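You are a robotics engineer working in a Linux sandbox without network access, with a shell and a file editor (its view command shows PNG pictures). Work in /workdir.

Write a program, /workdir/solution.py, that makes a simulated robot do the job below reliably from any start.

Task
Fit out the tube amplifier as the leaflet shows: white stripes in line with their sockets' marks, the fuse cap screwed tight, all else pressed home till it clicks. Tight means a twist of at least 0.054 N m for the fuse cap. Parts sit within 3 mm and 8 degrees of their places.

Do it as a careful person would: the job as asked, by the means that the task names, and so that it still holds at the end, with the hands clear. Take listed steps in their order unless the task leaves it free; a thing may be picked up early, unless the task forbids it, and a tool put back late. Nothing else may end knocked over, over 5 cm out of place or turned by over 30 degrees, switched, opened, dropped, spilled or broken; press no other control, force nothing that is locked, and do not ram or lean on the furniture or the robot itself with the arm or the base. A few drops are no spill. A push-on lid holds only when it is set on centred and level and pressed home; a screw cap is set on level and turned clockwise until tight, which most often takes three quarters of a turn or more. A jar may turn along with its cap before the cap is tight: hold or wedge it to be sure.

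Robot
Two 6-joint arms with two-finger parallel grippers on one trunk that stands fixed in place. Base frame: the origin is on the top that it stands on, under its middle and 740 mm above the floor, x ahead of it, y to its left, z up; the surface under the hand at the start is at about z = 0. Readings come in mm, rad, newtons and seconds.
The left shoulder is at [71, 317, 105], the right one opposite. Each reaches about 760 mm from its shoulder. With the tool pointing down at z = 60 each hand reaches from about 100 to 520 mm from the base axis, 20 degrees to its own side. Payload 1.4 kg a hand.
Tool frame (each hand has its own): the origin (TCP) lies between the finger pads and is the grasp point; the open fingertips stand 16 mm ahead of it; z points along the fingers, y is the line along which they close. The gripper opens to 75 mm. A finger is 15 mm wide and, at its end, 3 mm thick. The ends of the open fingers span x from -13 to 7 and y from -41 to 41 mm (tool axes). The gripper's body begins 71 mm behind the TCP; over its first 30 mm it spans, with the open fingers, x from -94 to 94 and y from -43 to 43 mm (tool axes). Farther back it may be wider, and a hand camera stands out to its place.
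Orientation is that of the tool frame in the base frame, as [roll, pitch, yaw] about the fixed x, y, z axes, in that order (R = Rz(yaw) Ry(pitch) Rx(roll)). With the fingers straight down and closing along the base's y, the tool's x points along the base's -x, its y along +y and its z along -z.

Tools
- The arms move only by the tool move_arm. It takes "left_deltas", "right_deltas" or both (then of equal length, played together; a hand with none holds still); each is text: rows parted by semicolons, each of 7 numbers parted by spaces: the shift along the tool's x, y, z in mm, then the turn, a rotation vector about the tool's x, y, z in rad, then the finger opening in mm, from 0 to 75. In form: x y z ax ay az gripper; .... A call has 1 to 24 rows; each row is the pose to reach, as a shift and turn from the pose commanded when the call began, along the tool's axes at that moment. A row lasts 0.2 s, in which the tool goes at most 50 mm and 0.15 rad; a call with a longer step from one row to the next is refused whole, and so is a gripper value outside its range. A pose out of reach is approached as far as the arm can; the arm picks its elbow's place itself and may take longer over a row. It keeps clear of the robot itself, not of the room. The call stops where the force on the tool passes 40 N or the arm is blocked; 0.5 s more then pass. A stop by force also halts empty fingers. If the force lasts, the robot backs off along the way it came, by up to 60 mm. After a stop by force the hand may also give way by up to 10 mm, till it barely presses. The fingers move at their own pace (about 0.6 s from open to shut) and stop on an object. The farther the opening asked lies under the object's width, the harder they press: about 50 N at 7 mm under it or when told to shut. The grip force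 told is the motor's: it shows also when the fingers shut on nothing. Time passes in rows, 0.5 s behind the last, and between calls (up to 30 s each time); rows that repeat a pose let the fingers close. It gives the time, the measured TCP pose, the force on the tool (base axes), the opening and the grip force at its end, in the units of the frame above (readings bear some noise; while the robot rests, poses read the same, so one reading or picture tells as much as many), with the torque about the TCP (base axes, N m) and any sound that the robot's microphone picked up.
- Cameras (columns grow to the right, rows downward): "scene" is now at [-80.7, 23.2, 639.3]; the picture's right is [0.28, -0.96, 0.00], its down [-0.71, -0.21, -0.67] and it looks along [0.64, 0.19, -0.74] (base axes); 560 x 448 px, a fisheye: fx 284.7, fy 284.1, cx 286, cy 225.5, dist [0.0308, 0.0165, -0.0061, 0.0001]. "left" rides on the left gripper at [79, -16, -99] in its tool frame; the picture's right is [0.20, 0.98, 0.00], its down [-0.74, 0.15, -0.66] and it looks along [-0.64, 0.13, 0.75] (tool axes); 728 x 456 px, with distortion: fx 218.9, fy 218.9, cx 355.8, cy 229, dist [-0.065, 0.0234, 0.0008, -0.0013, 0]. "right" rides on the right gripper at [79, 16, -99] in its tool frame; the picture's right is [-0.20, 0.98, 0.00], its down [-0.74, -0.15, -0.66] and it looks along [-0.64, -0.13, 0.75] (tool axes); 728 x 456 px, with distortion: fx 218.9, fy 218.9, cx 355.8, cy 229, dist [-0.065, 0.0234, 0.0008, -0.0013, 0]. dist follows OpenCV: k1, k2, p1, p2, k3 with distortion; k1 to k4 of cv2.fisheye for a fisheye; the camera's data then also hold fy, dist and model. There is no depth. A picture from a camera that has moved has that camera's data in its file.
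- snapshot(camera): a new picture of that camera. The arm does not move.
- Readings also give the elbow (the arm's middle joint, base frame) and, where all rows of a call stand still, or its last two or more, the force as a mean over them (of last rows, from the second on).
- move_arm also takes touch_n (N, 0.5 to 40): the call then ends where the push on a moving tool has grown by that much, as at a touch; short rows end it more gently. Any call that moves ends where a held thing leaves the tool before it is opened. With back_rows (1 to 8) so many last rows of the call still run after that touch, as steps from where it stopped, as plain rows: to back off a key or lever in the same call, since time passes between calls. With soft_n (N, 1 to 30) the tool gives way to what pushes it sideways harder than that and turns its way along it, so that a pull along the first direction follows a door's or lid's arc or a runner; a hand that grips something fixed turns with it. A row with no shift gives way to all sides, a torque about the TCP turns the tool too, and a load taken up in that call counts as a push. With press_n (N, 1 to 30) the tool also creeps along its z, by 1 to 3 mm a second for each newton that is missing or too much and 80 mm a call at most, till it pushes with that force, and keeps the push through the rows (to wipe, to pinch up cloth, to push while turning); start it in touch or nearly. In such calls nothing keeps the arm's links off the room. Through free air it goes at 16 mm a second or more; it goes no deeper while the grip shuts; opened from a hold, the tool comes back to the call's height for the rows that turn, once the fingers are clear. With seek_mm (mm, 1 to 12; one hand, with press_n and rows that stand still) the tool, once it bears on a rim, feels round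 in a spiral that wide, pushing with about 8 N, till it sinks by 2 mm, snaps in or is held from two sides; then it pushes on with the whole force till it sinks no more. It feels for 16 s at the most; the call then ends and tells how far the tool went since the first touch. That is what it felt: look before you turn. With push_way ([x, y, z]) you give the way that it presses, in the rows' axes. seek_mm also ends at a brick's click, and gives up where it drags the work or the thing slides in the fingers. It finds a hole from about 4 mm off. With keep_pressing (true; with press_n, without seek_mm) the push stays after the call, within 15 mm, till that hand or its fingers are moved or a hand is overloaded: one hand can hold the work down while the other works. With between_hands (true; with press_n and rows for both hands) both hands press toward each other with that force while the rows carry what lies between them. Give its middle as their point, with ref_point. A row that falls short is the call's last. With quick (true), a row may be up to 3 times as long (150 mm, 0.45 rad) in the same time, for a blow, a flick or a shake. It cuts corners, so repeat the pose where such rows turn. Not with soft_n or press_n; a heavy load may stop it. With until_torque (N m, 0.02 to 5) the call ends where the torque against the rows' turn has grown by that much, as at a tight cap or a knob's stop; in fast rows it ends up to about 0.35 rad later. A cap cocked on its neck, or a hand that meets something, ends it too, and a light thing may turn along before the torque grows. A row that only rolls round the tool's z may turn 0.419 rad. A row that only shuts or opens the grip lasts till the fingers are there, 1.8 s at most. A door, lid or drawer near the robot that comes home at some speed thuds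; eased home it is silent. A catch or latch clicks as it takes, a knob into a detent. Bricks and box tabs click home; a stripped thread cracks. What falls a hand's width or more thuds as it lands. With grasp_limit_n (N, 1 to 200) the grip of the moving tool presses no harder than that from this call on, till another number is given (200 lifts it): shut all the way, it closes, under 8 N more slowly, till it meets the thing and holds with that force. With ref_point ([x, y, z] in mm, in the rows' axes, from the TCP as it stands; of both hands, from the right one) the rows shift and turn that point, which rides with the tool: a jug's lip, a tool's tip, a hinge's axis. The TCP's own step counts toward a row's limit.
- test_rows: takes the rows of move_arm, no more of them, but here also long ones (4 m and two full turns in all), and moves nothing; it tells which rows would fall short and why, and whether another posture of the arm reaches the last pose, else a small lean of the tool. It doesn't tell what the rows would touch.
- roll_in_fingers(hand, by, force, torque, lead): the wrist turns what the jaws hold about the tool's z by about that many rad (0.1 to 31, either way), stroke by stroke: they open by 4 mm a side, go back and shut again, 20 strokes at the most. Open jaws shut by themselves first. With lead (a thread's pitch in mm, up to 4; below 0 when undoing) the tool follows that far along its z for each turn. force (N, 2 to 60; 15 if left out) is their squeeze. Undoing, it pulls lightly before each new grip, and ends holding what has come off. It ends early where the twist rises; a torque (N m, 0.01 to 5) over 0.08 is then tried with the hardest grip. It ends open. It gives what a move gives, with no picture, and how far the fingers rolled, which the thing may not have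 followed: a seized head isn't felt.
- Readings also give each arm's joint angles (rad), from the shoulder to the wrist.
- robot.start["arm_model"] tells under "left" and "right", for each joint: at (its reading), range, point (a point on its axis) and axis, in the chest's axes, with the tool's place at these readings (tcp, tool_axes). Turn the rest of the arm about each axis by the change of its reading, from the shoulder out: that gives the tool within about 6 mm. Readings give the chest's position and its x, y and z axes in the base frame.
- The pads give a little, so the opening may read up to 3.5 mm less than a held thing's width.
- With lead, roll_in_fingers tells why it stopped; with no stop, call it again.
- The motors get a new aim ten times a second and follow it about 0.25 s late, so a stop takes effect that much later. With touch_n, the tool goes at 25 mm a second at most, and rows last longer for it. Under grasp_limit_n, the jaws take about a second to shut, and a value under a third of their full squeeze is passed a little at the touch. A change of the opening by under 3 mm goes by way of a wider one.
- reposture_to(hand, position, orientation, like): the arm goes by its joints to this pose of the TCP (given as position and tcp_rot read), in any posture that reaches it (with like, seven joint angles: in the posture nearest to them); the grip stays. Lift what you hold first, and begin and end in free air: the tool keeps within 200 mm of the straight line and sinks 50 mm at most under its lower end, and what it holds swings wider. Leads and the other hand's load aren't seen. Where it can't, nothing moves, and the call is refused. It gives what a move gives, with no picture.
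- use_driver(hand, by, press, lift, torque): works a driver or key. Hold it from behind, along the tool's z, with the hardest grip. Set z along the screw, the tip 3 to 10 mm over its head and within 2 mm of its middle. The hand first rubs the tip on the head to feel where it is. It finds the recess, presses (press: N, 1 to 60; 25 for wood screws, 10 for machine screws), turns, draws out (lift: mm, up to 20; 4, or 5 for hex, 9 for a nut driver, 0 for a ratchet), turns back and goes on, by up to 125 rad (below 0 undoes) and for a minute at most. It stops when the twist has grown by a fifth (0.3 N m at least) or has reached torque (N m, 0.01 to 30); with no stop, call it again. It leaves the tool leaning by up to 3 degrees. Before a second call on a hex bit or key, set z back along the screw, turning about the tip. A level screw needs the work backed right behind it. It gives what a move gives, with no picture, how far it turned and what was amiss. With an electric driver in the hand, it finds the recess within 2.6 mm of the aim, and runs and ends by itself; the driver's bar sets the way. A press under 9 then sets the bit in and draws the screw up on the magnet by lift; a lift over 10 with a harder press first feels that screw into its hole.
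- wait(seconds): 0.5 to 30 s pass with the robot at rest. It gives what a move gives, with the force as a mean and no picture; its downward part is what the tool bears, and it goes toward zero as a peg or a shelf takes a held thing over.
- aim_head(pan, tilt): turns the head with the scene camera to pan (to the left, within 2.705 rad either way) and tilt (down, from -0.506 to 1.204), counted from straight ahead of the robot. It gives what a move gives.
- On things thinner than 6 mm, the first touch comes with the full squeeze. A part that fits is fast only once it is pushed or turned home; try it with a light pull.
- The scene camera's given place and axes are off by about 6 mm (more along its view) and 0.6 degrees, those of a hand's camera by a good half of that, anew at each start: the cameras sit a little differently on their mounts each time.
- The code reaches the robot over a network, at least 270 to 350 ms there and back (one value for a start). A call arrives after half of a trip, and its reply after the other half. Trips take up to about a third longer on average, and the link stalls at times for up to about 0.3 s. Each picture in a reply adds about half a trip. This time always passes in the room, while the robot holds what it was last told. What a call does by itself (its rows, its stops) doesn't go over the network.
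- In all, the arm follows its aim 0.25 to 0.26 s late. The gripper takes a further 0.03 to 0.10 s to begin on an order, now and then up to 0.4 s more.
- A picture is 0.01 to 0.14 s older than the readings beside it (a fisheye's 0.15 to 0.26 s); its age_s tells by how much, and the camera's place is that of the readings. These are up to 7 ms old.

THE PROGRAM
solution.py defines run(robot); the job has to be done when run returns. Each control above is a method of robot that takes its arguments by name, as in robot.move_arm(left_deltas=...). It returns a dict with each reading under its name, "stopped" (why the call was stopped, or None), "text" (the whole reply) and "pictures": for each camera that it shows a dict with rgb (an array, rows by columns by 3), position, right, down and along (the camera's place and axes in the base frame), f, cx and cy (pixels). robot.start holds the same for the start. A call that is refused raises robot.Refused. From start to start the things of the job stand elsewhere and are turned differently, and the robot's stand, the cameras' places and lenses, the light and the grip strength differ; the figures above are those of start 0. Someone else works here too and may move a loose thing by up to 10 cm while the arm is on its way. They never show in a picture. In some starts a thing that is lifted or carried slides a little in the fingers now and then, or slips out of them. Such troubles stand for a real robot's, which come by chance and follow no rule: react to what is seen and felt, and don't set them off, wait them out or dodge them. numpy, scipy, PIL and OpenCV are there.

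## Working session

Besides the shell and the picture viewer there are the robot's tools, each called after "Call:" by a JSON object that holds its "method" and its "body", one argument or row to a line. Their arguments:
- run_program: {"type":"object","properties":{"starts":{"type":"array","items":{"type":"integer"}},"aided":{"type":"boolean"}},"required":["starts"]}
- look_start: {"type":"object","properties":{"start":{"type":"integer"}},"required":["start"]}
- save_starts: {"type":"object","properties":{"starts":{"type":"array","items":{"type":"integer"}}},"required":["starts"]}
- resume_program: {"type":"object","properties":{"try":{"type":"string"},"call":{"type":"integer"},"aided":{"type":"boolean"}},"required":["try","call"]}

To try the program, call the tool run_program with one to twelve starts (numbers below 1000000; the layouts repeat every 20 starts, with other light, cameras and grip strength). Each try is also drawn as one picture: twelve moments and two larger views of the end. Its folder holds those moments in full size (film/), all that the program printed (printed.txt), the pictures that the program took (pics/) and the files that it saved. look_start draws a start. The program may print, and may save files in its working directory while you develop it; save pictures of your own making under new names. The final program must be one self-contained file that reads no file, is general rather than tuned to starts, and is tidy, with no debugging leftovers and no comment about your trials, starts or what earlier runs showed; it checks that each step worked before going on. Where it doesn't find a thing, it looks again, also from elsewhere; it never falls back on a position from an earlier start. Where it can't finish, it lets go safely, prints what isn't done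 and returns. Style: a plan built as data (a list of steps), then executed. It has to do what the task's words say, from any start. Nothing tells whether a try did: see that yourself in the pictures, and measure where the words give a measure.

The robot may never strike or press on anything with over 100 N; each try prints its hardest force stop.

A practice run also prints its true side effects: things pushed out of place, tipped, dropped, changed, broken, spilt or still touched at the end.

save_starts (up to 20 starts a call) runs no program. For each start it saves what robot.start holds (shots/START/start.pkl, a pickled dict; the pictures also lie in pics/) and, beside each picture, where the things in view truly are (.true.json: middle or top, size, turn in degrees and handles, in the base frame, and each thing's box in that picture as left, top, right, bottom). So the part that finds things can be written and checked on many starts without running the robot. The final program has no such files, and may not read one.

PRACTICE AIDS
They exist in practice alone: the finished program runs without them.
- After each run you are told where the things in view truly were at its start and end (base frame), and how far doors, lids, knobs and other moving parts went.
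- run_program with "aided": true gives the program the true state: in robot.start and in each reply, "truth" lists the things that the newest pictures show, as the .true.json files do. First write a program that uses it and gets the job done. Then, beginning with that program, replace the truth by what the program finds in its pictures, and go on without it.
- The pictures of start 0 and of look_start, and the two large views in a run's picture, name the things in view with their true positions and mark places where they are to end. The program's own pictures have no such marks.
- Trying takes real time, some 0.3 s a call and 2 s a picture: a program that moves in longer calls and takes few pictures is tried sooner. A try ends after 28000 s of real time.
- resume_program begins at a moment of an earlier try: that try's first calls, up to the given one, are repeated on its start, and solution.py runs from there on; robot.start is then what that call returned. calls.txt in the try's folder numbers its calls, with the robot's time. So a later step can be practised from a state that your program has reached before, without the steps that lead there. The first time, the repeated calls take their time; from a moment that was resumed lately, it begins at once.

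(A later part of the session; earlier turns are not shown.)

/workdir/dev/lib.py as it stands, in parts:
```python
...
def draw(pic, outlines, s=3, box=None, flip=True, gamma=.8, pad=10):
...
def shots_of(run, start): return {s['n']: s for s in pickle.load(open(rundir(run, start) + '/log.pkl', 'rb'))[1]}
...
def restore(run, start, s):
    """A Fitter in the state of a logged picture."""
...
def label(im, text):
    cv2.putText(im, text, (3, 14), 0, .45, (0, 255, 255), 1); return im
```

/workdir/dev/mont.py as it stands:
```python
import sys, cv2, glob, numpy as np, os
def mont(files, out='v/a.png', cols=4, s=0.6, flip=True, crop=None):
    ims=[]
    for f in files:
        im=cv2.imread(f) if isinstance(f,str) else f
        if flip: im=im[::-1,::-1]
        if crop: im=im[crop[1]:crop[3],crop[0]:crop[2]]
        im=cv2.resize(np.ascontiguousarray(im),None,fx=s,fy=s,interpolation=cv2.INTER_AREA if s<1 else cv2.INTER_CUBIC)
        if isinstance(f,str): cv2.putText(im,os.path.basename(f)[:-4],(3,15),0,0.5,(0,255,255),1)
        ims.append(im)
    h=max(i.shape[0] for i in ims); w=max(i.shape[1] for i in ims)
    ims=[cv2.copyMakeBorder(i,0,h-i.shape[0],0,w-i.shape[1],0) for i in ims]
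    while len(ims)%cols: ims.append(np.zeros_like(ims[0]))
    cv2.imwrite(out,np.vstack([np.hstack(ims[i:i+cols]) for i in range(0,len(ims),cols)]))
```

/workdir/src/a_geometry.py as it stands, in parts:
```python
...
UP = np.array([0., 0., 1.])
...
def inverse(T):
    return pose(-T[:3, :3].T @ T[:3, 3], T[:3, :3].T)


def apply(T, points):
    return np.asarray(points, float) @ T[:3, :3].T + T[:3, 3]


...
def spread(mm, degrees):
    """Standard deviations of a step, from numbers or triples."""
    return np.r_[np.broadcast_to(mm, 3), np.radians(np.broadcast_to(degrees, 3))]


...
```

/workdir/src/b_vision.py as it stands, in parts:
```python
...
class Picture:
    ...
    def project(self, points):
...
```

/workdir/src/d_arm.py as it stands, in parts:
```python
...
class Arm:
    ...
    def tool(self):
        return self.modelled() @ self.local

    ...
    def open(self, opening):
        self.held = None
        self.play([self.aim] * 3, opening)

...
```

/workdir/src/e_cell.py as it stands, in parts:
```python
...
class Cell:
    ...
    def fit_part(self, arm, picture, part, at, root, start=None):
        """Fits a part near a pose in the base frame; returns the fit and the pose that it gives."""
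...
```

```bash
cd /workdir && sed -n '/TAKE bulb/,$p' runs/017_start0/log.txt | cut -c1-210 | head -70; echo; sed -n '/INSERT bulb/,$p' runs/017_start3/log.txt | cut -c1-210 | head -40
```

```text
[  11   26.1] TAKE bulb
[  11   26.1]   travel left [274. 456.  65.] heading 37 lean 0
[  13   29.6]    sight left left tray fresh support 0.68 n 915 [ 0.57 -0.81  3.13  0.02 -0.7   0.04]
[  13   29.6]       fit_part bulb support 0.52 n 59 [-1.78 -2.22 -0.1   0.12 -0.13 -0.  ]
[  14   33.7]    approach miss [ 0.2  -0.73 -1.18] sag [-0.97 -3.57  0.74 -0.66  1.01  0.05]
[  15   33.7]    sight left left tray  support 0.67 n 768 [-0.01  0.84  0.38 -0.13 -0.07 -0.12]
[  15   33.7]       fit_part bulb support 0.33 n 59 [ 0.35 -0.9  -0.04 -0.02  0.02 -0.  ]
[  16   36.9]    approach miss [ 0.22 -0.06 -0.01] sag [-2.76 -1.47 -1.37  1.93 -1.76 -2.03]
[  17   40.1]    shut: width 9.9 force 17.3
[  18   40.1]    sight left left tray  support 0.70 n 792 [ 0.21  0.21 -0.07  0.1  -0.02 -0.02]
[  19   43.2] INSERT bulb
[  19   43.2]   travel left [267. 201.  99.] heading -21 lean 0
[  21   47.3]    sight left chassis fresh support 0.68 n 765 [ 2.73 -1.18 -0.01 -0.21 -0.21  0.24]
[  21   47.3]       fit_part bulb support 0.61 n 14 [-0.19  0.07  0.08 -0.11  0.27 -0.  ]
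[  21   47.3]       fit_part bulb support 0.61 n 42 [-3.31 -3.35 -6.77 -2.48  2.67  0.02]
[  21   47.3]    hold step [-0.19  0.07  0.08 -0.11  0.27 -0.  ] foot [-2.78  0.38 26.58] | truth pilot bulb minus mine [-1.01  0.67 -0.58] tilt 2/0.2 yaw -68/-60
[  23   53.7]    approach miss [-0.11  0.28  0.3 ] sag [ 0.39 -0.9  -1.9   0.12  0.12  0.2 ]
[  24   53.7]    sight left chassis  support 0.67 n 721 [ 0.06 -0.53  0.62 -0.03 -0.11  0.13]
[  24   53.7]       fit_part bulb support 0.63 n 15 [ 0.84  0.66  0.28  0.29 -0.37  0.  ]
[  24   53.7]       fit_part bulb support 0.67 n 17 [ 1.1   0.96 -0.2  -0.32  0.4   0.  ]
[  24   53.7]    hold step [ 1.03  0.6   0.21  0.41 -0.64  0.  ] foot [ 0.7  -0.83 13.49] | truth pilot bulb minus mine [-2.33  0.73 -0.49] tilt 2/0.8 yaw -68/-60
[  26   59.7]    approach miss [-0.07  0.08 -0.72] sag [-2.86 -0.29 -2.78  1.9  -1.48  0.04]
[  27   59.7]    sight left chassis  support 0.68 n 707 [-0.13  1.3  -0.09  0.07  0.02 -0.27]
[  27   59.7]       fit_part bulb support 0.45 n 16 [ 0.55  0.76  0.27  0.24 -0.18 -0.  ]
[  27   59.7]       fit_part bulb support 0.53 n 37 [-0.71 -1.03 -7.99 -0.01 -0.19 -0.01]
[  27   59.7]    hold step [-1.61 -1.74 -8.25 -0.3   0.19 -0.01] foot [-1.73  1.79  4.72] | truth pilot bulb minus mine [-0.12  0.22  7.28] tilt 1/0.2 yaw -68/-60
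[  28   63.2]    approach miss [ 0.22 -0.07  0.18] sag [-0.82 -1.58 -1.24  0.73  1.48  0.9 ]
[  29   63.2]    sight left chassis  support 0.70 n 753 [ 0.23 -0.39  0.09 -0.11 -0.04  0.02]
[  29   63.2]       fit_part bulb support 0.45 n 45 [-1.85 -1.61 -0.44 -1.48  1.69 -0.01]
[  29   63.2]       fit_part bulb support 0.61 n 79 [ -0.31  -0.73 -10.63   8.57 -11.14  -0.34]
[  29   63.2]    hold step [ -0.31  -0.73 -10.63   8.57 -11.14  -0.34] foot [-1.01 -0.56  3.06] | truth pilot bulb minus mine [ 4.33 -0.78 18.36] tilt 1/14.0 yaw -68/-60
[  30   65.9]       rows 5 foot [ -1.65  -0.46  -0.85   0.05   0.03 -60.28] F [-0.7, -0.2, -0.7] Tz 0.02 w 9.9
[  31   67.7]       rows 5 foot [ -0.69  -0.66  -1.33   0.07  -0.03 -60.28] F [0.1, 0.6, 0.3] Tz 0.02 w 9.9
[  32   71.4]       rows 14 foot [  2.31  -2.25  -4.06   0.07  -0.33 -60.43] F [1.7, -0.4, 2.2] Tz 0.02 w 9.9
[  33   75.0]       rows 14 foot [  2.48  -1.94  -4.08  -0.06  -0.48 -60.62] F [0.0, -0.7, 1.1] Tz -0.01 w 9.9
[  34   78.7]       rows 14 foot [  4.1   -2.7   -4.68  -0.03  -0.9  -60.54] F [0.2, 0.1, 4.7] Tz -0.01 w 9.9
[  34   78.7]   SINK bulb False
[  37   83.0]    sight left chassis  support 0.68 n 761 [-2.24 -0.89  3.44 -0.03 -0.23  0.3 ]
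[  37   83.0]       fit_part bulb support 0.28 n 71 [ 1.78  0.29 -0.14  0.27 -1.16 -0.01]
[  37   83.0]       fit_part bulb support 0.64 n 78 [-6.45 -6.06 -1.39  2.32 -3.26 -0.1 ]
[  37   83.0]    hold step [-6.45 -6.06 -1.39  2.32 -3.26 -0.1 ] foot [-3.05 -0.86 11.45] | truth pilot bulb minus mine [16.39 -5.71 18.61] tilt 12/5.2 yaw -68/-61
[  37   83.0]    TROUBLE in approach : a place is out of the left hand's reach
[  37   83.0]    TROUBLE in insert : a place is out of the left hand's reach
[  37   83.0] END cpu 6

[  18   40.9] INSERT bulb
[  18   40.9]   travel left [301. 206.  99.] heading -18 lean 0
[  20   45.2]    sight left chassis fresh support 0.75 n 720 [-0.74  0.71 -1.14 -0.44  0.2  -0.11]
[  20   45.2]       fit_part bulb support 0.82 n 14 [ 0.63  0.47  0.19  0.23 -0.31  0.  ]
[  20   45.2]       fit_part bulb support 0.83 n 15 [ 0.88  0.83 -0.4   0.23 -0.28 -0.  ]
[  20   45.2]    hold step [ 0.63  0.47  0.19  0.23 -0.31  0.  ] foot [ 2.12  0.49 28.14] | truth pilot bulb minus mine [-0.85  1.   -1.14] tilt 1/0.5 yaw -70/-70
[  22   51.5]    approach miss [-0.17 -0.04 -0.86] sag [-0.43 -2.44 -0.8   0.56 -0.43 -1.24]
[  23   51.5]    sight left chassis  support 0.72 n 652 [ 0.05  0.43 -0.24 -0.05  0.21 -0.04]
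[  23   51.5]       fit_part bulb support 0.46 n 14 [-0.83 -0.23 -0.02 -0.59  0.96 -0.  ]
[  23   51.5]       fit_part bulb support 0.83 n 14 [-2.38 -2.2   2.48 -6.14  7.18 -0.11]
[  23   51.5]    hold step [-3.   -2.66  2.31 -6.36  7.49 -0.1 ] foot [-3.52  2.47 15.3 ] | truth pilot bulb minus mine [ 0.41 -0.24 -3.09] tilt 1/10.0 yaw -70/-70
[  24   54.9]    approach miss [-0.01  0.65 -0.46] sag [ 1.5  -1.15 -3.13  2.58  0.2  -1.9 ]
[  25   54.9]    sight left chassis  support 0.73 n 702 [ 0.59 -0.36  1.02  0.18  0.07 -0.06]
[  25   54.9]       fit_part bulb support 0.54 n 16 [-1.21 -0.57 -0.36 -0.7   1.03 -0.  ]
[  25   54.9]       fit_part bulb support 0.70 n 35 [  0.33   0.39  -5.41  16.55 -19.84  -0.04]
[  25   54.9]    hold step [  0.33   0.39  -5.41  16.55 -19.84  -0.04] foot [0.02 0.25 6.63] | truth pilot bulb minus mine [ 6.16 -2.84  3.78] tilt 10/25.9 yaw -69/-70
[  27   61.7]    approach miss [-0.2   0.43 -0.04] sag [ 3.27 -1.82 -1.59  0.9   0.43  2.31]
[  28   61.7]    sight left chassis  support 0.68 n 658 [-2.43 -1.44 -1.75 -0.23 -0.72  0.32]
[  28   61.7]       fit_part bulb support 0.30 n 33 [-1.32  0.56  0.3  -0.24  1.27 -0.02]
[  28   61.7]       fit_part bulb support 0.68 n 78 [-3.28 -2.8  -3.5   6.72 -7.75 -0.09]
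[  28   61.7]    hold step [-3.28 -2.8  -3.5   6.72 -7.75 -0.09] foot [-1.84 -0.13 10.9 ] | truth pilot bulb minus mine [12.67 -7.55  5.35] tilt 16/10.7 yaw -69/-70
[  29   63.5]    <move_arm> None | left hand out of reach, approached as far as the arm can: row 2 (row 2: joint 4 at its end (1 is at the shoulder); short by 3.0 mm and 0.087 rad)
[  29   63.5]    TROUBLE in play : left hand out of reach, approached as far as the arm can
[  29   63.5]    TROUBLE in sink : left hand out of reach, approached as far as the arm can
[  29   63.5]    TROUBLE in insert : left hand out of reach, approached as far as the arm can
[  29   63.5] END cpu 5
```

```bash
cd /workdir && sed -n '/TAKE dome/,$p' runs/017_start9/log.txt | cut -c1-210 | head -60
```

```text
[  75  159.1] TAKE dome
[  75  159.1]   travel left [195. 397.  75.] heading 31 lean 0
[  78  164.7]    sight left left tray fresh support 0.77 n 642 [-0.89  1.24  1.45  0.37 -0.25 -0.04]
[  78  164.7]       fit_part dome support 0.81 n 141 [-0.17  0.08  0.06 -0.02  0.4   0.  ]
[  79  169.2]    approach miss [-0.09 -0.94  0.46] sag [-3.09 -1.76 -0.07 -1.99 -0.93 -2.93]
[  80  169.2]    sight left left tray  support 0.74 n 503 [-0.58 -0.14  0.43  0.1  -0.04  0.05]
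[  80  169.2]       fit_part dome support 0.69 n 148 [-0.31  0.14  0.27  0.01  0.54  0.  ]
[  82  175.0]    approach miss [0.45 0.44 0.98] sag [ 3.35 -0.98 -1.02 -0.25  1.88  3.71]
[  83  178.1]       rows 6 foot [-103.06   74.34  -63.34    0.44   -0.36  -11.89] F [-0.2, -0.1, 0.7] Tz 0.01 w 21.6
[  83  178.1]    shut: width 21.6 force 19.4
[  84  178.1]    sight left left tray  support 0.80 n 422 [-0.27 -0.81 -0.1  -0.15 -0.06  0.19]
[  85  181.0] INSERT dome
[  85  181.0]   travel left [252. 233. 118.] heading -17 lean 0
[  87  185.1]    sight left chassis fresh support 0.72 n 949 [-0.5   0.59 -0.34 -0.35  0.01  0.3 ]
[  87  185.1]       fit_part dome support 0.44 n 65 [-0.03 -0.34 -0.4   0.71 -1.49 -0.  ]
[  87  185.1]       fit_part dome support 0.68 n 64 [  0.48   0.04   9.73  13.98 -24.46  -0.04]
[  87  185.1]    hold step [  0.48   0.04   9.73  13.98 -24.46  -0.04] foot [ 1.63 -0.38 55.49] | truth pilot dome minus mine [ 8.02 -0.12 -8.19] tilt 1/28.5 yaw -30/-30
[  90  195.3]    approach miss [ 1.01 -0.86  3.35] sag [ -1.98  44.95  -2.43  12.4    2.29 -14.68]
[  91  195.3]    sight left chassis  support 0.66 n 757 [-1.16  0.46 -2.78 -0.47 -0.72 -0.43]
[  91  195.3]       fit_part dome support 0.70 n 60 [ 0.88 -0.05 -0.26  1.07 -1.92 -0.01]
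[  91  195.3]       fit_part dome support 0.84 n 51 [ 1.21  0.39 -2.12  2.28 -4.03 -0.  ]
[  91  195.3]    hold step [ 1.21  0.39 -2.12  2.28 -4.03 -0.  ] foot [ 5.55 -0.17 34.92] | truth pilot dome minus mine [ 3.7  -0.24 -8.77] tilt 25/7.1 yaw -27/-30
[  91  195.3]    TROUBLE in approach : a place is out of the left hand's reach
[  91  195.3]    TROUBLE in insert : a place is out of the left hand's reach
[  91  195.3] END cpu 8
```

```bash
cd /workdir && grep -E "INSERT|hold step|SINK|fresh" runs/017_start13/log.txt | grep -A1 INSERT | grep -v '^--' | cut -c1-60 | paste - - | cut -c1-100; cat > dev/holds.py <<'E'
# dev/holds.py run start:n,n,... : draws the held part as gripped
exec(open('dev/lib.py').read())
ims=[]
for spec in sys.argv[2:]:
    start, ns = spec.split(':'); run=int(sys.argv[1]); start=int(start); S=shots_of(run,start)
    for n in ns.split(','):
        s=S[int(n)]; F,arm,pic=restore(run,start,s)
        name,at,found,sup=s['fits'][0]; part=F.bench.parts[name]
        fit,_=F.fit_part(arm,pic,part,at,np.diag(spread(.01,.01)))
        c=pic.project(apply(inverse(arm.tool@arm.mount)@at,part.kind.height/2*UP)).astype(int); r=int(os.environ.get('R',max(45,part.kind.height*1.0)))
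        box=(max(c[0]-r,0),max(c[1]-r,0),c[0]+r,c[1]+r)
        o=[(fit.outline.pixels,fit.weight)] if fit.count else []
        for o in ([],o): ims.append(label(draw(pic,o,150/r,box,gamma=.7),'%d:%s %s %.2f'%(start,n,name,sup)))
mont(ims,'v/a.png',int(os.environ.get('C',6)),1,False)
E
```

```text
[  19   40.1] INSERT bulb	[  21   44.2]    sight left chassis fresh support 0.75 n 714
[ 125  279.6] INSERT fuse	[ 127  283.5]    sight left chassis fresh support 0.73 n 104
[ 149  324.4] INSERT dome	[ 151  328.3]    sight left chassis fresh support 0.75 n 772
[ 181  389.3] INSERT fuse cap	[ 183  393.0]    sight left chassis fresh support 0.70 n 731
[ 276  568.2] INSERT knob 1	[ 278  573.1]    sight right chassis fresh support 0.76 n 76
[ 298  617.4] INSERT knob 2	[ 300  622.7]    sight right chassis fresh support 0.70 n 75
[ 330  686.2] INSERT small tube 1	[ 332  690.5]    sight left chassis fresh support 0.73 n 113
[ 357  743.8] INSERT small tube 2	[ 359  748.1]    sight left chassis fresh support 0.70 n 108
[ 382  797.4] INSERT small tube 3	[ 384  801.5]    sight left chassis fresh support 0.69 n 119
[ 402  835.9] INSERT shield 1	[ 404  840.2]    sight left chassis fresh support 0.70 n 140
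[ 427  885.8] INSERT shield 2	[ 429  890.3]    sight left chassis fresh support 0.72 n 126
[ 460  951.4] INSERT shield 3	[ 462  955.5]    sight left chassis fresh support 0.71 n 147
[ 489 1014.0] INSERT rectifier	[ 491 1019.3]    sight left chassis fresh support 0.69 n 919
[ 520 1083.0] INSERT capacitor	[ 522 1088.4]    sight left chassis fresh support 0.59 n 842
[ 555 1169.4] INSERT output tube 1	[ 557 1175.0]    sight right chassis fresh support 0.67 n 15
[ 581 1226.4] INSERT output tube 2	[ 584 1233.3]    sight right chassis fresh support 0.64 n 13
```

```bash
cd /workdir && export OMP_NUM_THREADS=1; python3 dev/holds.py 17 13:21,127,151,183,278,332,404,491,522,557,584 9:87
```

```text
(no output)
```

View /workdir/v/a.png

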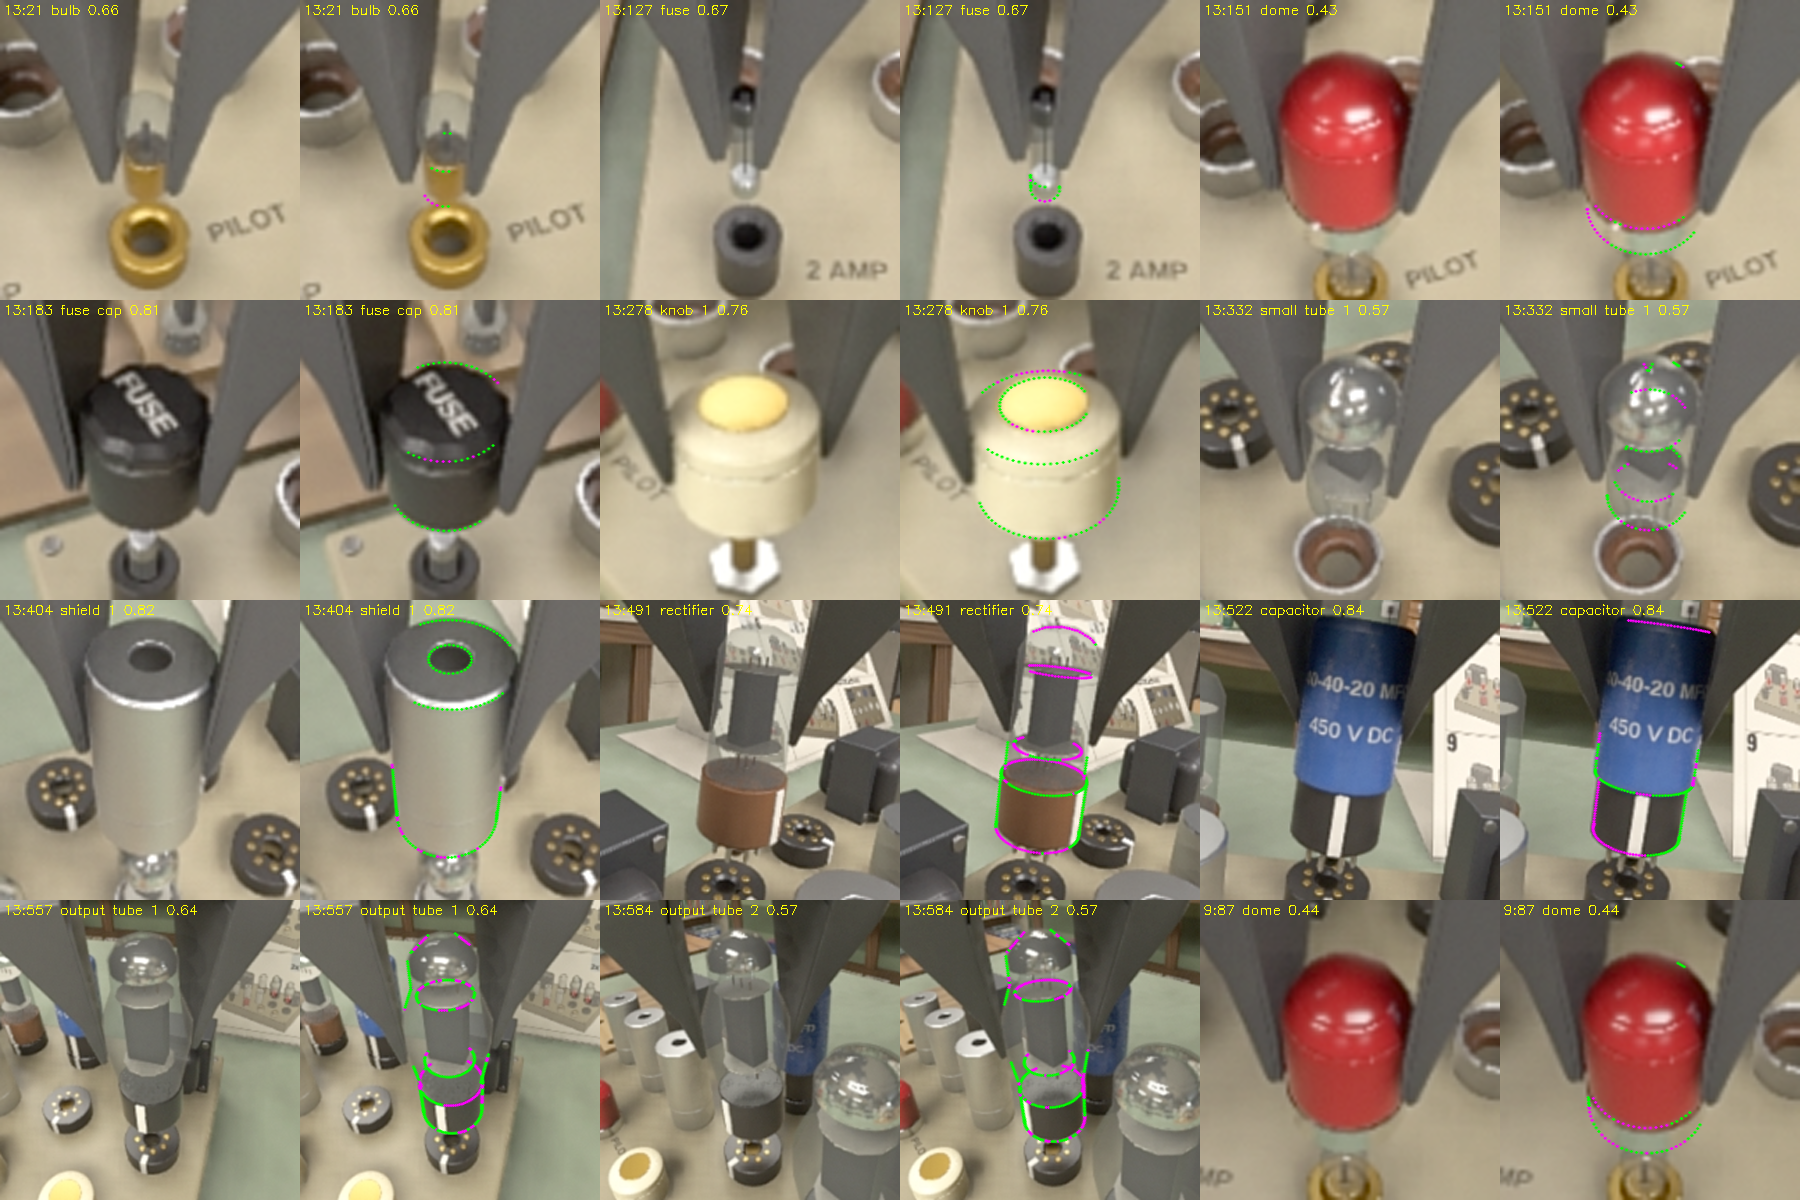

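```bash
cd /workdir && sed -n '/INSERT fuse$/,/TAKE knob 2/p' runs/017_start13/log.txt | grep -vE "travel|fit_part|sight" | sed -e 's/ sag .*//' -e 's/  */ /g' | cut -c1-170 | head -150
```

```text
[ 125 279.6] INSERT fuse
[ 127 283.5] hold step [ 0.43 0.21 0.02 0.33 -0.34 -0. ] foot [ 1.8 0.35 37.78] | truth glass fuse minus mine [-1.93 -0.36 -0.53] tilt 0/0.2 yaw -59/-60
[ 129 289.7] approach miss [-0.15 -0.56 0.39]
[ 130 289.7] hold step [-0.16 -0.23 -0.04 -0.28 0.14 0. ] foot [-0.66 -0.59 24.44] | truth glass fuse minus mine [-1.64 -0.33 -0.19] tilt 0/0.3 yaw -59/-60
[ 131 292.1] rows 5 foot [ 0.06 -0.18 18.14 -0.15 0.08 -60.22] F [0.4, -0.3, 0.3] Tz 0.02 w 5.6
[ 132 293.9] rows 5 foot [ -0.22 0.03 13.73 -0.15 0.08 -60.22] F [0.8, -0.1, 0.3] Tz 0.02 w 5.6
[ 133 295.7] rows 5 foot [ -0.25 0.02 9.63 -0.11 -0.03 -60.22] F [0.3, -1.1, 0.9] Tz 0.04 w 5.6
[ 134 297.5] rows 5 foot [ -0.34 0.71 6.53 -0.07 -0.15 -60.22] F [0.3, -1.1, 0.9] Tz -0.01 w 5.6
[ 135 299.3] rows 5 foot [ -0.18 0.6 3.02 -0.03 -0.26 -60.22] F [-0.5, -0.5, 0.7] Tz 0.04 w 5.6
[ 136 301.2] rows 5 foot [ 0.14 0.19 1.51 -0.07 -0.15 -60.28] F [-0.4, -0.9, 2.8] Tz -0.01 w 5.6
[ 137 303.0] rows 5 foot [ 0.26 0.69 1.4 -0.07 -0.15 -60.22] F [0.3, -0.8, 3.6] Tz 0.05 w 5.6
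[ 137 303.0] SINK fuse True
[ 137 303.0] LEAVE fuse
[ 141 308.0] TAKE dome
[ 145 317.8] approach miss [-0.44 -0. -0.29]
[ 147 321.5] rows 6 foot [-14.65 94.25 -64.33 0.23 0.08 -42.03] F [-0.6, 0.0, 0.6] Tz 0.01 w 22.1
[ 147 321.5] shut: width 22.1 force 18.2
[ 149 324.4] INSERT dome
[ 151 328.3] hold step [-2.14 -0.57 4.74 0.75 -4.25 -0. ] foot [-1.15 1.89 49.53] | truth pilot dome minus mine [ 2.14 -2.35 -5.48] tilt 0/4.2 yaw -40/-40
[ 154 337.2] approach miss [ 0.4 -0.48 -1.04]
[ 155 337.2] hold step [ 0.3 -0.19 0.04 -0.08 -0.74 0. ] foot [ 0.54 -1.87 31.55] | truth pilot dome minus mine [ 1.27 -1.21 -5.55] tilt 4/0.7 yaw -40/-40
[ 156 340.4] approach miss [-0.19 -0.5 -0.22]
[ 157 340.4] hold step [-0.08 -0.08 0.02 -0.07 0.19 -0. ] foot [-0.18 -0.58 31.8 ] | truth pilot dome minus mine [ 1.78 -1.38 -4.8 ] tilt 5/0.2 yaw -40/-40
[ 160 349.4] approach miss [ 0. -0.05 0.75]
[ 161 349.4] hold step [ 0.23 0.04 -0.11 0.07 -0.47 -0. ] foot [ 0.22 -0.21 14.23] | truth pilot dome minus mine [ 1.69 -0.83 -5.23] tilt 4/0.7 yaw -40/-40
[ 162 351.8] rows 5 foot [ -1.29 0.92 6.69 -0.23 0.56 -39.88] F [-0.8, -0.3, 0.8] Tz -0.03 w 22.1
[ 163 353.6] rows 5 foot [ -0.96 0.28 5.68 -0.25 0.39 -39.88] F [0.8, -0.8, 3.7] Tz 0.02 w 22.1
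[ 164 357.2] rows 14 foot [ -0.8 0.04 5.28 -0.36 0.46 -39.87] F [0.7, -0.5, 6.6] Tz 0.02 w 22.1
[ 165 360.8] <move_arm> None | heard: snap
[ 165 360.8] rows 14 foot [ -1.9 0.62 3.8 -0.53 0.49 -39.85] F [1.4, -2.1, 8.8] Tz -0.02 w 22.1
[ 165 360.8] SINK dome True
[ 165 360.8] LEAVE dome
[ 169 366.2] TAKE fuse cap
[ 173 372.6] FIND fuse cap True [-25.4 13.76 8. ]
[ 176 380.1] approach miss [-0.83 -0.2 -0.62]
[ 178 383.2] approach miss [ 0.02 -0.04 -0.44]
[ 179 386.4] rows 6 foot [-38.04 198.22 -56.98 1.84 -4.97 27.61] F [0.6, 0.3, -0.3] Tz 0.01 w 22.1
[ 179 386.4] shut: width 22.1 force 16.0
[ 181 389.3] rows 8 foot [-36.67 200.97 -32.2 0.27 -0.15 -2.22] F [-0.7, 1.3, -1.7] Tz -0.01 w 22.1
[ 181 389.3] INSERT fuse cap
[ 183 393.0] hold step [ 0.11 0.18 -0.02 1.99 -2.38 -0.01] foot [ 1.09 1.77 32.46] | truth fuse cap minus mine [-1.89 0.83 -0.44] tilt 0/3.2 yaw 11/18
[ 184 396.6] approach miss [0.06 0.86 0.28]
[ 185 396.6] hold step [-0.12 -0.24 0.1 -0.24 0.28 0.02] foot [-0.33 0.1 19.73] | truth fuse cap minus mine [-1.85 0.89 -0.73] tilt 3/0.2 yaw 11/18
[ 188 405.5] approach miss [ 0.18 -0.54 -0.82]
[ 189 405.5] hold step [-0.06 -0.05 0.05 -0.03 0.04 -0.01] foot [ 0.1 -0.51 6.25] | truth fuse cap minus mine [-1.34 0.52 -1.25] tilt 3/0.2 yaw 11/18
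[ 190 407.9] rows 5 foot [ 0.14 0.13 2.66 -0.08 0.28 18.05] F [0.5, -0.2, 0.3] Tz -0.02 w 22.1
[ 191 409.7] rows 5 foot [ 0.03 -0.3 0.98 -0.21 0.31 18.11] F [0.4, -0.6, 2.2] Tz 0.01 w 22.0
[ 191 409.7] SINK fuse cap True
[ 192 411.2] rows 3 foot [-1.48 -0.93 0.79 0.11 0.1 0.29] F [-3.6, 1.3, -1.8] Tz 0.09 w 22.4
[ 193 412.6] rows 3 foot [ -1.48 0.28 0.88 -0.19 0.01 -17.24] F [-5.4, -0.9, -1.0] Tz 0.08 w 22.4
[ 194 414.0] rows 3 foot [ -1.84 0.07 0.7 -0.22 -0.16 -35.35] F [-1.7, 0.0, 0.6] Tz 0.05 w 22.4
[ 195 415.4] rows 3 foot [ -1.65 0.04 0.79 -0.07 0.16 -53.77] F [2.7, -0.3, 1.7] Tz 0.04 w 22.4
[ 196 416.9] rows 3 foot [ -1.94 0.51 0.81 -0.21 0.54 -71.71] F [1.6, -0.4, 0.8] Tz 0.07 w 22.4
[ 197 418.2] rows 3 foot [ -1.35 0.74 0.54 -0.15 0.52 -89.32] F [-2.3, 1.5, -0.1] Tz 0.06 w 22.4
[ 198 419.6] rows 3 foot [ -0.93 0.68 0.71 -0.18 0.37 -107.43] F [1.4, -1.3, 0.6] Tz 0.01 w 22.4
[ 199 421.1] rows 3 foot [ -0.11 0.92 0.73 0.19 0.39 -125.74] F [1.8, -2.4, 2.1] Tz 0.07 w 22.4
[ 200 422.7] rows 4 foot [ -0.43 1.4 0.94 0.03 0.38 -125.56] F [-0.6, -0.1, -0.4] Tz 0.05 w 22.4
[ 205 434.0] approach miss [ 0.1 -0.14 0.72]
[ 206 437.0] rows 6 foot [ 0.05 -0.45 -0.08 0.01 0.06 17.75] F [0.9, 0.9, 1.5] Tz 0.0 w 21.6
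[ 206 437.0] shut: width 21.6 force 28.9
[ 207 438.5] rows 3 foot [-0.16 0.41 -0.43 -0.14 -0.02 0.85] F [-2.5, -1.4, 1.0] Tz 0.07 w 21.6
[ 208 439.9] rows 3 foot [ -0.72 -0.16 -0.56 -0.15 -0.02 -17.49] F [-1.9, -0.7, 0.7] Tz 0.03 w 21.6
[ 209 441.3] rows 3 foot [ -0.83 -0.1 -0.34 -0.13 -0.48 -35.19] F [0.1, 0.4, 1.0] Tz 0.05 w 21.6
[ 210 442.8] rows 3 foot [ -0.96 -0.02 -0.43 -0.15 -0.21 -53.44] F [-3.2, 1.6, -0.1] Tz -0.03 w 21.6
[ 211 444.1] rows 3 foot [ -0.58 0.01 -0.83 -0.17 0.19 -71.67] F [0.6, -1.0, 3.0] Tz 0.04 w 21.6
[ 212 445.6] rows 3 foot [ -0.36 0. -0.68 -0.38 -0.28 -89.55] F [3.5, -1.1, 2.3] Tz 0.02 w 21.6
[ 213 447.0] rows 3 foot [ -0.39 -0.2 -0.5 -0.32 -0.27 -107.62] F [-0.5, -0.4, 0.2] Tz 0.1 w 21.6
[ 214 448.4] rows 3 foot [ 0.05 0.82 -0.36 -0.14 -0.06 -125.34] F [-2.0, -0.5, 1.1] Tz 0.07 w 21.6
[ 215 450.0] rows 4 foot [ -0.05 0.82 -0.16 -0.14 -0.07 -125.52] F [0.7, -1.0, -1.0] Tz -0.01 w 21.6
[ 220 461.4] approach miss [-0.17 0.44 1.07]
[ 221 464.0] rows 6 foot [ 0.39 -0.26 -0.89 -0.33 -0.05 18.06] F [2.2, 0.7, 0.3] Tz 0.04 w 22.0
[ 221 464.0] shut: width 22.0 force 29.4
[ 222 465.4] rows 3 foot [-0.34 -0.6 -1.07 -0.2 0.02 0.35] F [-1.5, 0.5, 0.4] Tz 0.06 w 22.0
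[ 223 466.8] rows 3 foot [ -0.46 -0.3 -1.29 -0.28 -0.15 -17.35] F [-1.9, 0.2, 0.4] Tz 0.02 w 22.0
[ 224 468.2] rows 3 foot [ -0.78 -0.3 -1.49 -0.1 -0.27 -35.64] F [-0.4, 0.0, 1.1] Tz 0.05 w 22.0
[ 225 469.6] rows 3 foot [ -0.89 -0.52 -1.66 -0.29 -0.16 -53.47] F [-0.5, -0.7, 0.9] Tz 0.05 w 22.0
[ 226 471.0] rows 3 foot [ -1. -0.42 -1.56 -0.18 0.22 -71.49] F [1.2, 1.4, 0.5] Tz 0.05 w 22.0
[ 227 472.4] rows 3 foot [ -0.84 -0.16 -1.51 -0.47 0.39 -89.3 ] F [4.1, -1.1, 1.6] Tz 0.02 w 22.0
[ 228 473.8] rows 3 foot [ -0.71 0.17 -1.42 -0.53 0.29 -107.35] F [2.6, -1.3, 2.3] Tz 0.06 w 22.0
[ 229 475.3] rows 3 foot [ -0.36 0.47 -1.5 -0.19 0.21 -125.49] F [-1.6, -0.5, 0.2] Tz 0.06 w 22.0
[ 230 477.0] rows 4 foot [ -0.82 0.26 -1.49 -0.41 0.22 -125.71] F [-0.3, 0.5, 0.0] Tz 0.03 w 22.0
[ 236 491.1] approach miss [ 0.06 0.27 -0.52]
[ 237 493.7] rows 6 foot [-0.32 -0.09 -3.79 -0.16 0.34 17.82] F [0.5, 0.1, -0.9] Tz 0.0 w 21.6
[ 237 493.7] shut: width 21.6 force 29.4
[ 238 495.1] rows 3 foot [-0.9 -0.58 -4.16 0.03 0.55 0.45] F [-3.6, 0.2, 0.1] Tz 0.06 w 21.6
[ 239 496.6] rows 3 foot [ -1.43 -0.27 -4.37 -0.22 0.51 -17.65] F [-3.6, -0.3, -0.2] Tz 0.08 w 21.6
[ 240 498.0] rows 3 foot [ -1.61 -0.03 -4.46 -0.06 0.53 -35.59] F [-5.6, 0.6, -1.1] Tz 0.08 w 21.7
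[ 241 499.4] rows 3 foot [ -1.63 0.33 -4.16 0.02 0.55 -53.38] F [-1.1, -0.3, -0.9] Tz 0.07 w 21.6
[ 242 500.8] rows 3 foot [ -1.17 1.32 -4.53 -0.29 0.77 -71.25] F [-2.9, -1.2, -4.0] Tz 0.06 w 21.6
[ 243 502.3] rows 3 foot [ -1.36 0.5 -4.58 -0.51 0.73 -89.06] F [-0.8, -0.4, 0.0] Tz 0.01 w 21.9
[ 244 503.7] rows 3 foot [ -0.66 0.36 -4.53 -0.26 0.59 -107.59] F [0.0, -0.1, -0.1] Tz 0.05 w 21.9
[ 245 505.1] rows 3 foot [ -0.19 1.04 -4.27 -0.57 0.38 -125.4 ] F [0.5, -2.0, -0.4] Tz 0.09 w 21.9
[ 246 506.8] rows 4 foot [ -0.53 1.04 -4.46 -0.7 0.44 -125.28] F [-0.8, -0.1, -1.2] Tz -0.01 w 21.9
[ 251 518.1] approach miss [-0.55 0.14 0.54]
[ 252 520.7] rows 6 foot [-0.09 -0.14 -2.66 -0.24 0.16 17.95] F [2.6, -0.4, -0.4] Tz -0.02 w 22.0
[ 252 520.7] shut: width 22.0 force 29.7
[ 253 522.3] rows 3 foot [-0.55 0.1 -3.12 -0.23 0.23 0.65] F [-4.1, -2.0, 0.6] Tz 0.07 w 22.0
[ 254 523.7] rows 3 foot [ -0.88 -0.44 -3.16 -0.23 -0.25 -17.45] F [0.0, 0.3, 1.0] Tz 0.03 w 22.0
[ 255 525.1] rows 3 foot [ -1.37 0.08 -3.24 -0.13 0.24 -35.68] F [-1.9, 0.3, -0.1] Tz 0.03 w 22.0
[ 256 526.6] rows 3 foot [ -1.64 -0.04 -3.32 -0.28 0.28 -53.57] F [1.5, -0.2, 1.8] Tz 0.05 w 22.0
[ 257 528.0] rows 3 foot [ -1.51 0.55 -3.22 -0.04 0.79 -71.59] F [2.8, -0.2, 1.0] Tz 0.02 w 22.0
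[ 258 529.4] rows 3 foot [ -0.95 0.53 -3.38 -0.42 0.26 -89.68] F [2.3, -0.9, 1.1] Tz 0.04 w 22.0
[ 259 530.8] rows 3 foot [ -0.96 0.49 -3.3 -0.37 0.4 -107.57] F [-0.4, -0.2, 0.5] Tz 0.09 w 22.0
[ 260 532.2] rows 3 foot [ -0.32 0.47 -3.18 0.17 0.56 -125.25] F [2.0, -0.2, 3.0] Tz 0.18 w 22.0
[ 260 532.2] LEAVE fuse cap
[ 261 533.9] rows 4 foot [ -0.9 0.48 -0.06 -0.09 0.66 -125.23] F [-1.4, 2.5, -2.2] Tz 0.05 w 22.0
[ 264 537.6] TAKE knob 1
[ 269 554.0] approach miss [4. 0.73 2.77]
[ 273 562.3] approach miss [3.26 0.15 1.92]
[ 274 565.3] shut: width 26.2 force 22.3
[ 276 568.2] INSERT knob 1
[ 278 573.1] hold step [ 0.52 0.25 -0.17 0.61 -1.41 -0.01] foot [-1.02 -2.96 24.56] | truth round control knob minus mine [-0.71 0.34 0.29] tilt 0/1.4 yaw 41/40
[ 281 582.0] approach miss [ 0.56 -0.07 -6.88]
[ 282 582.0] hold step [-0.15 -0.07 -0.02 -0.28 0.34 0.01] foot [-0.33 0.36 9.05] | truth round control knob minus mine [-1.48 -0.41 -0.2 ] tilt 2/1.2 yaw 41/40
[ 283 584.4] rows 5 foot [-0.09 0.21 6.28 -0.05 0.17 39.93] F [-0.2, 0.5, -0.1] Tz 0.04 w 26.2
[ 284 586.3] rows 5 foot [ 0.36 0.63 5.6 0.02 0.08 39.93] F [0.5, 1.2, 0.4] Tz 0.02 w 26.2
[ 285 589.9] <move_arm> None | heard: snap
[ 285 589.9] rows 14 foot [-0.09 0.44 -0.31 0.11 0.45 39.72] F [-1.0, -2.2, -1.3] Tz -0.06 w 26.1
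[ 285 589.9] SINK knob 1 True
[ 285 589.9] LEAVE knob 1
[ 289 594.9] TAKE knob 2
```

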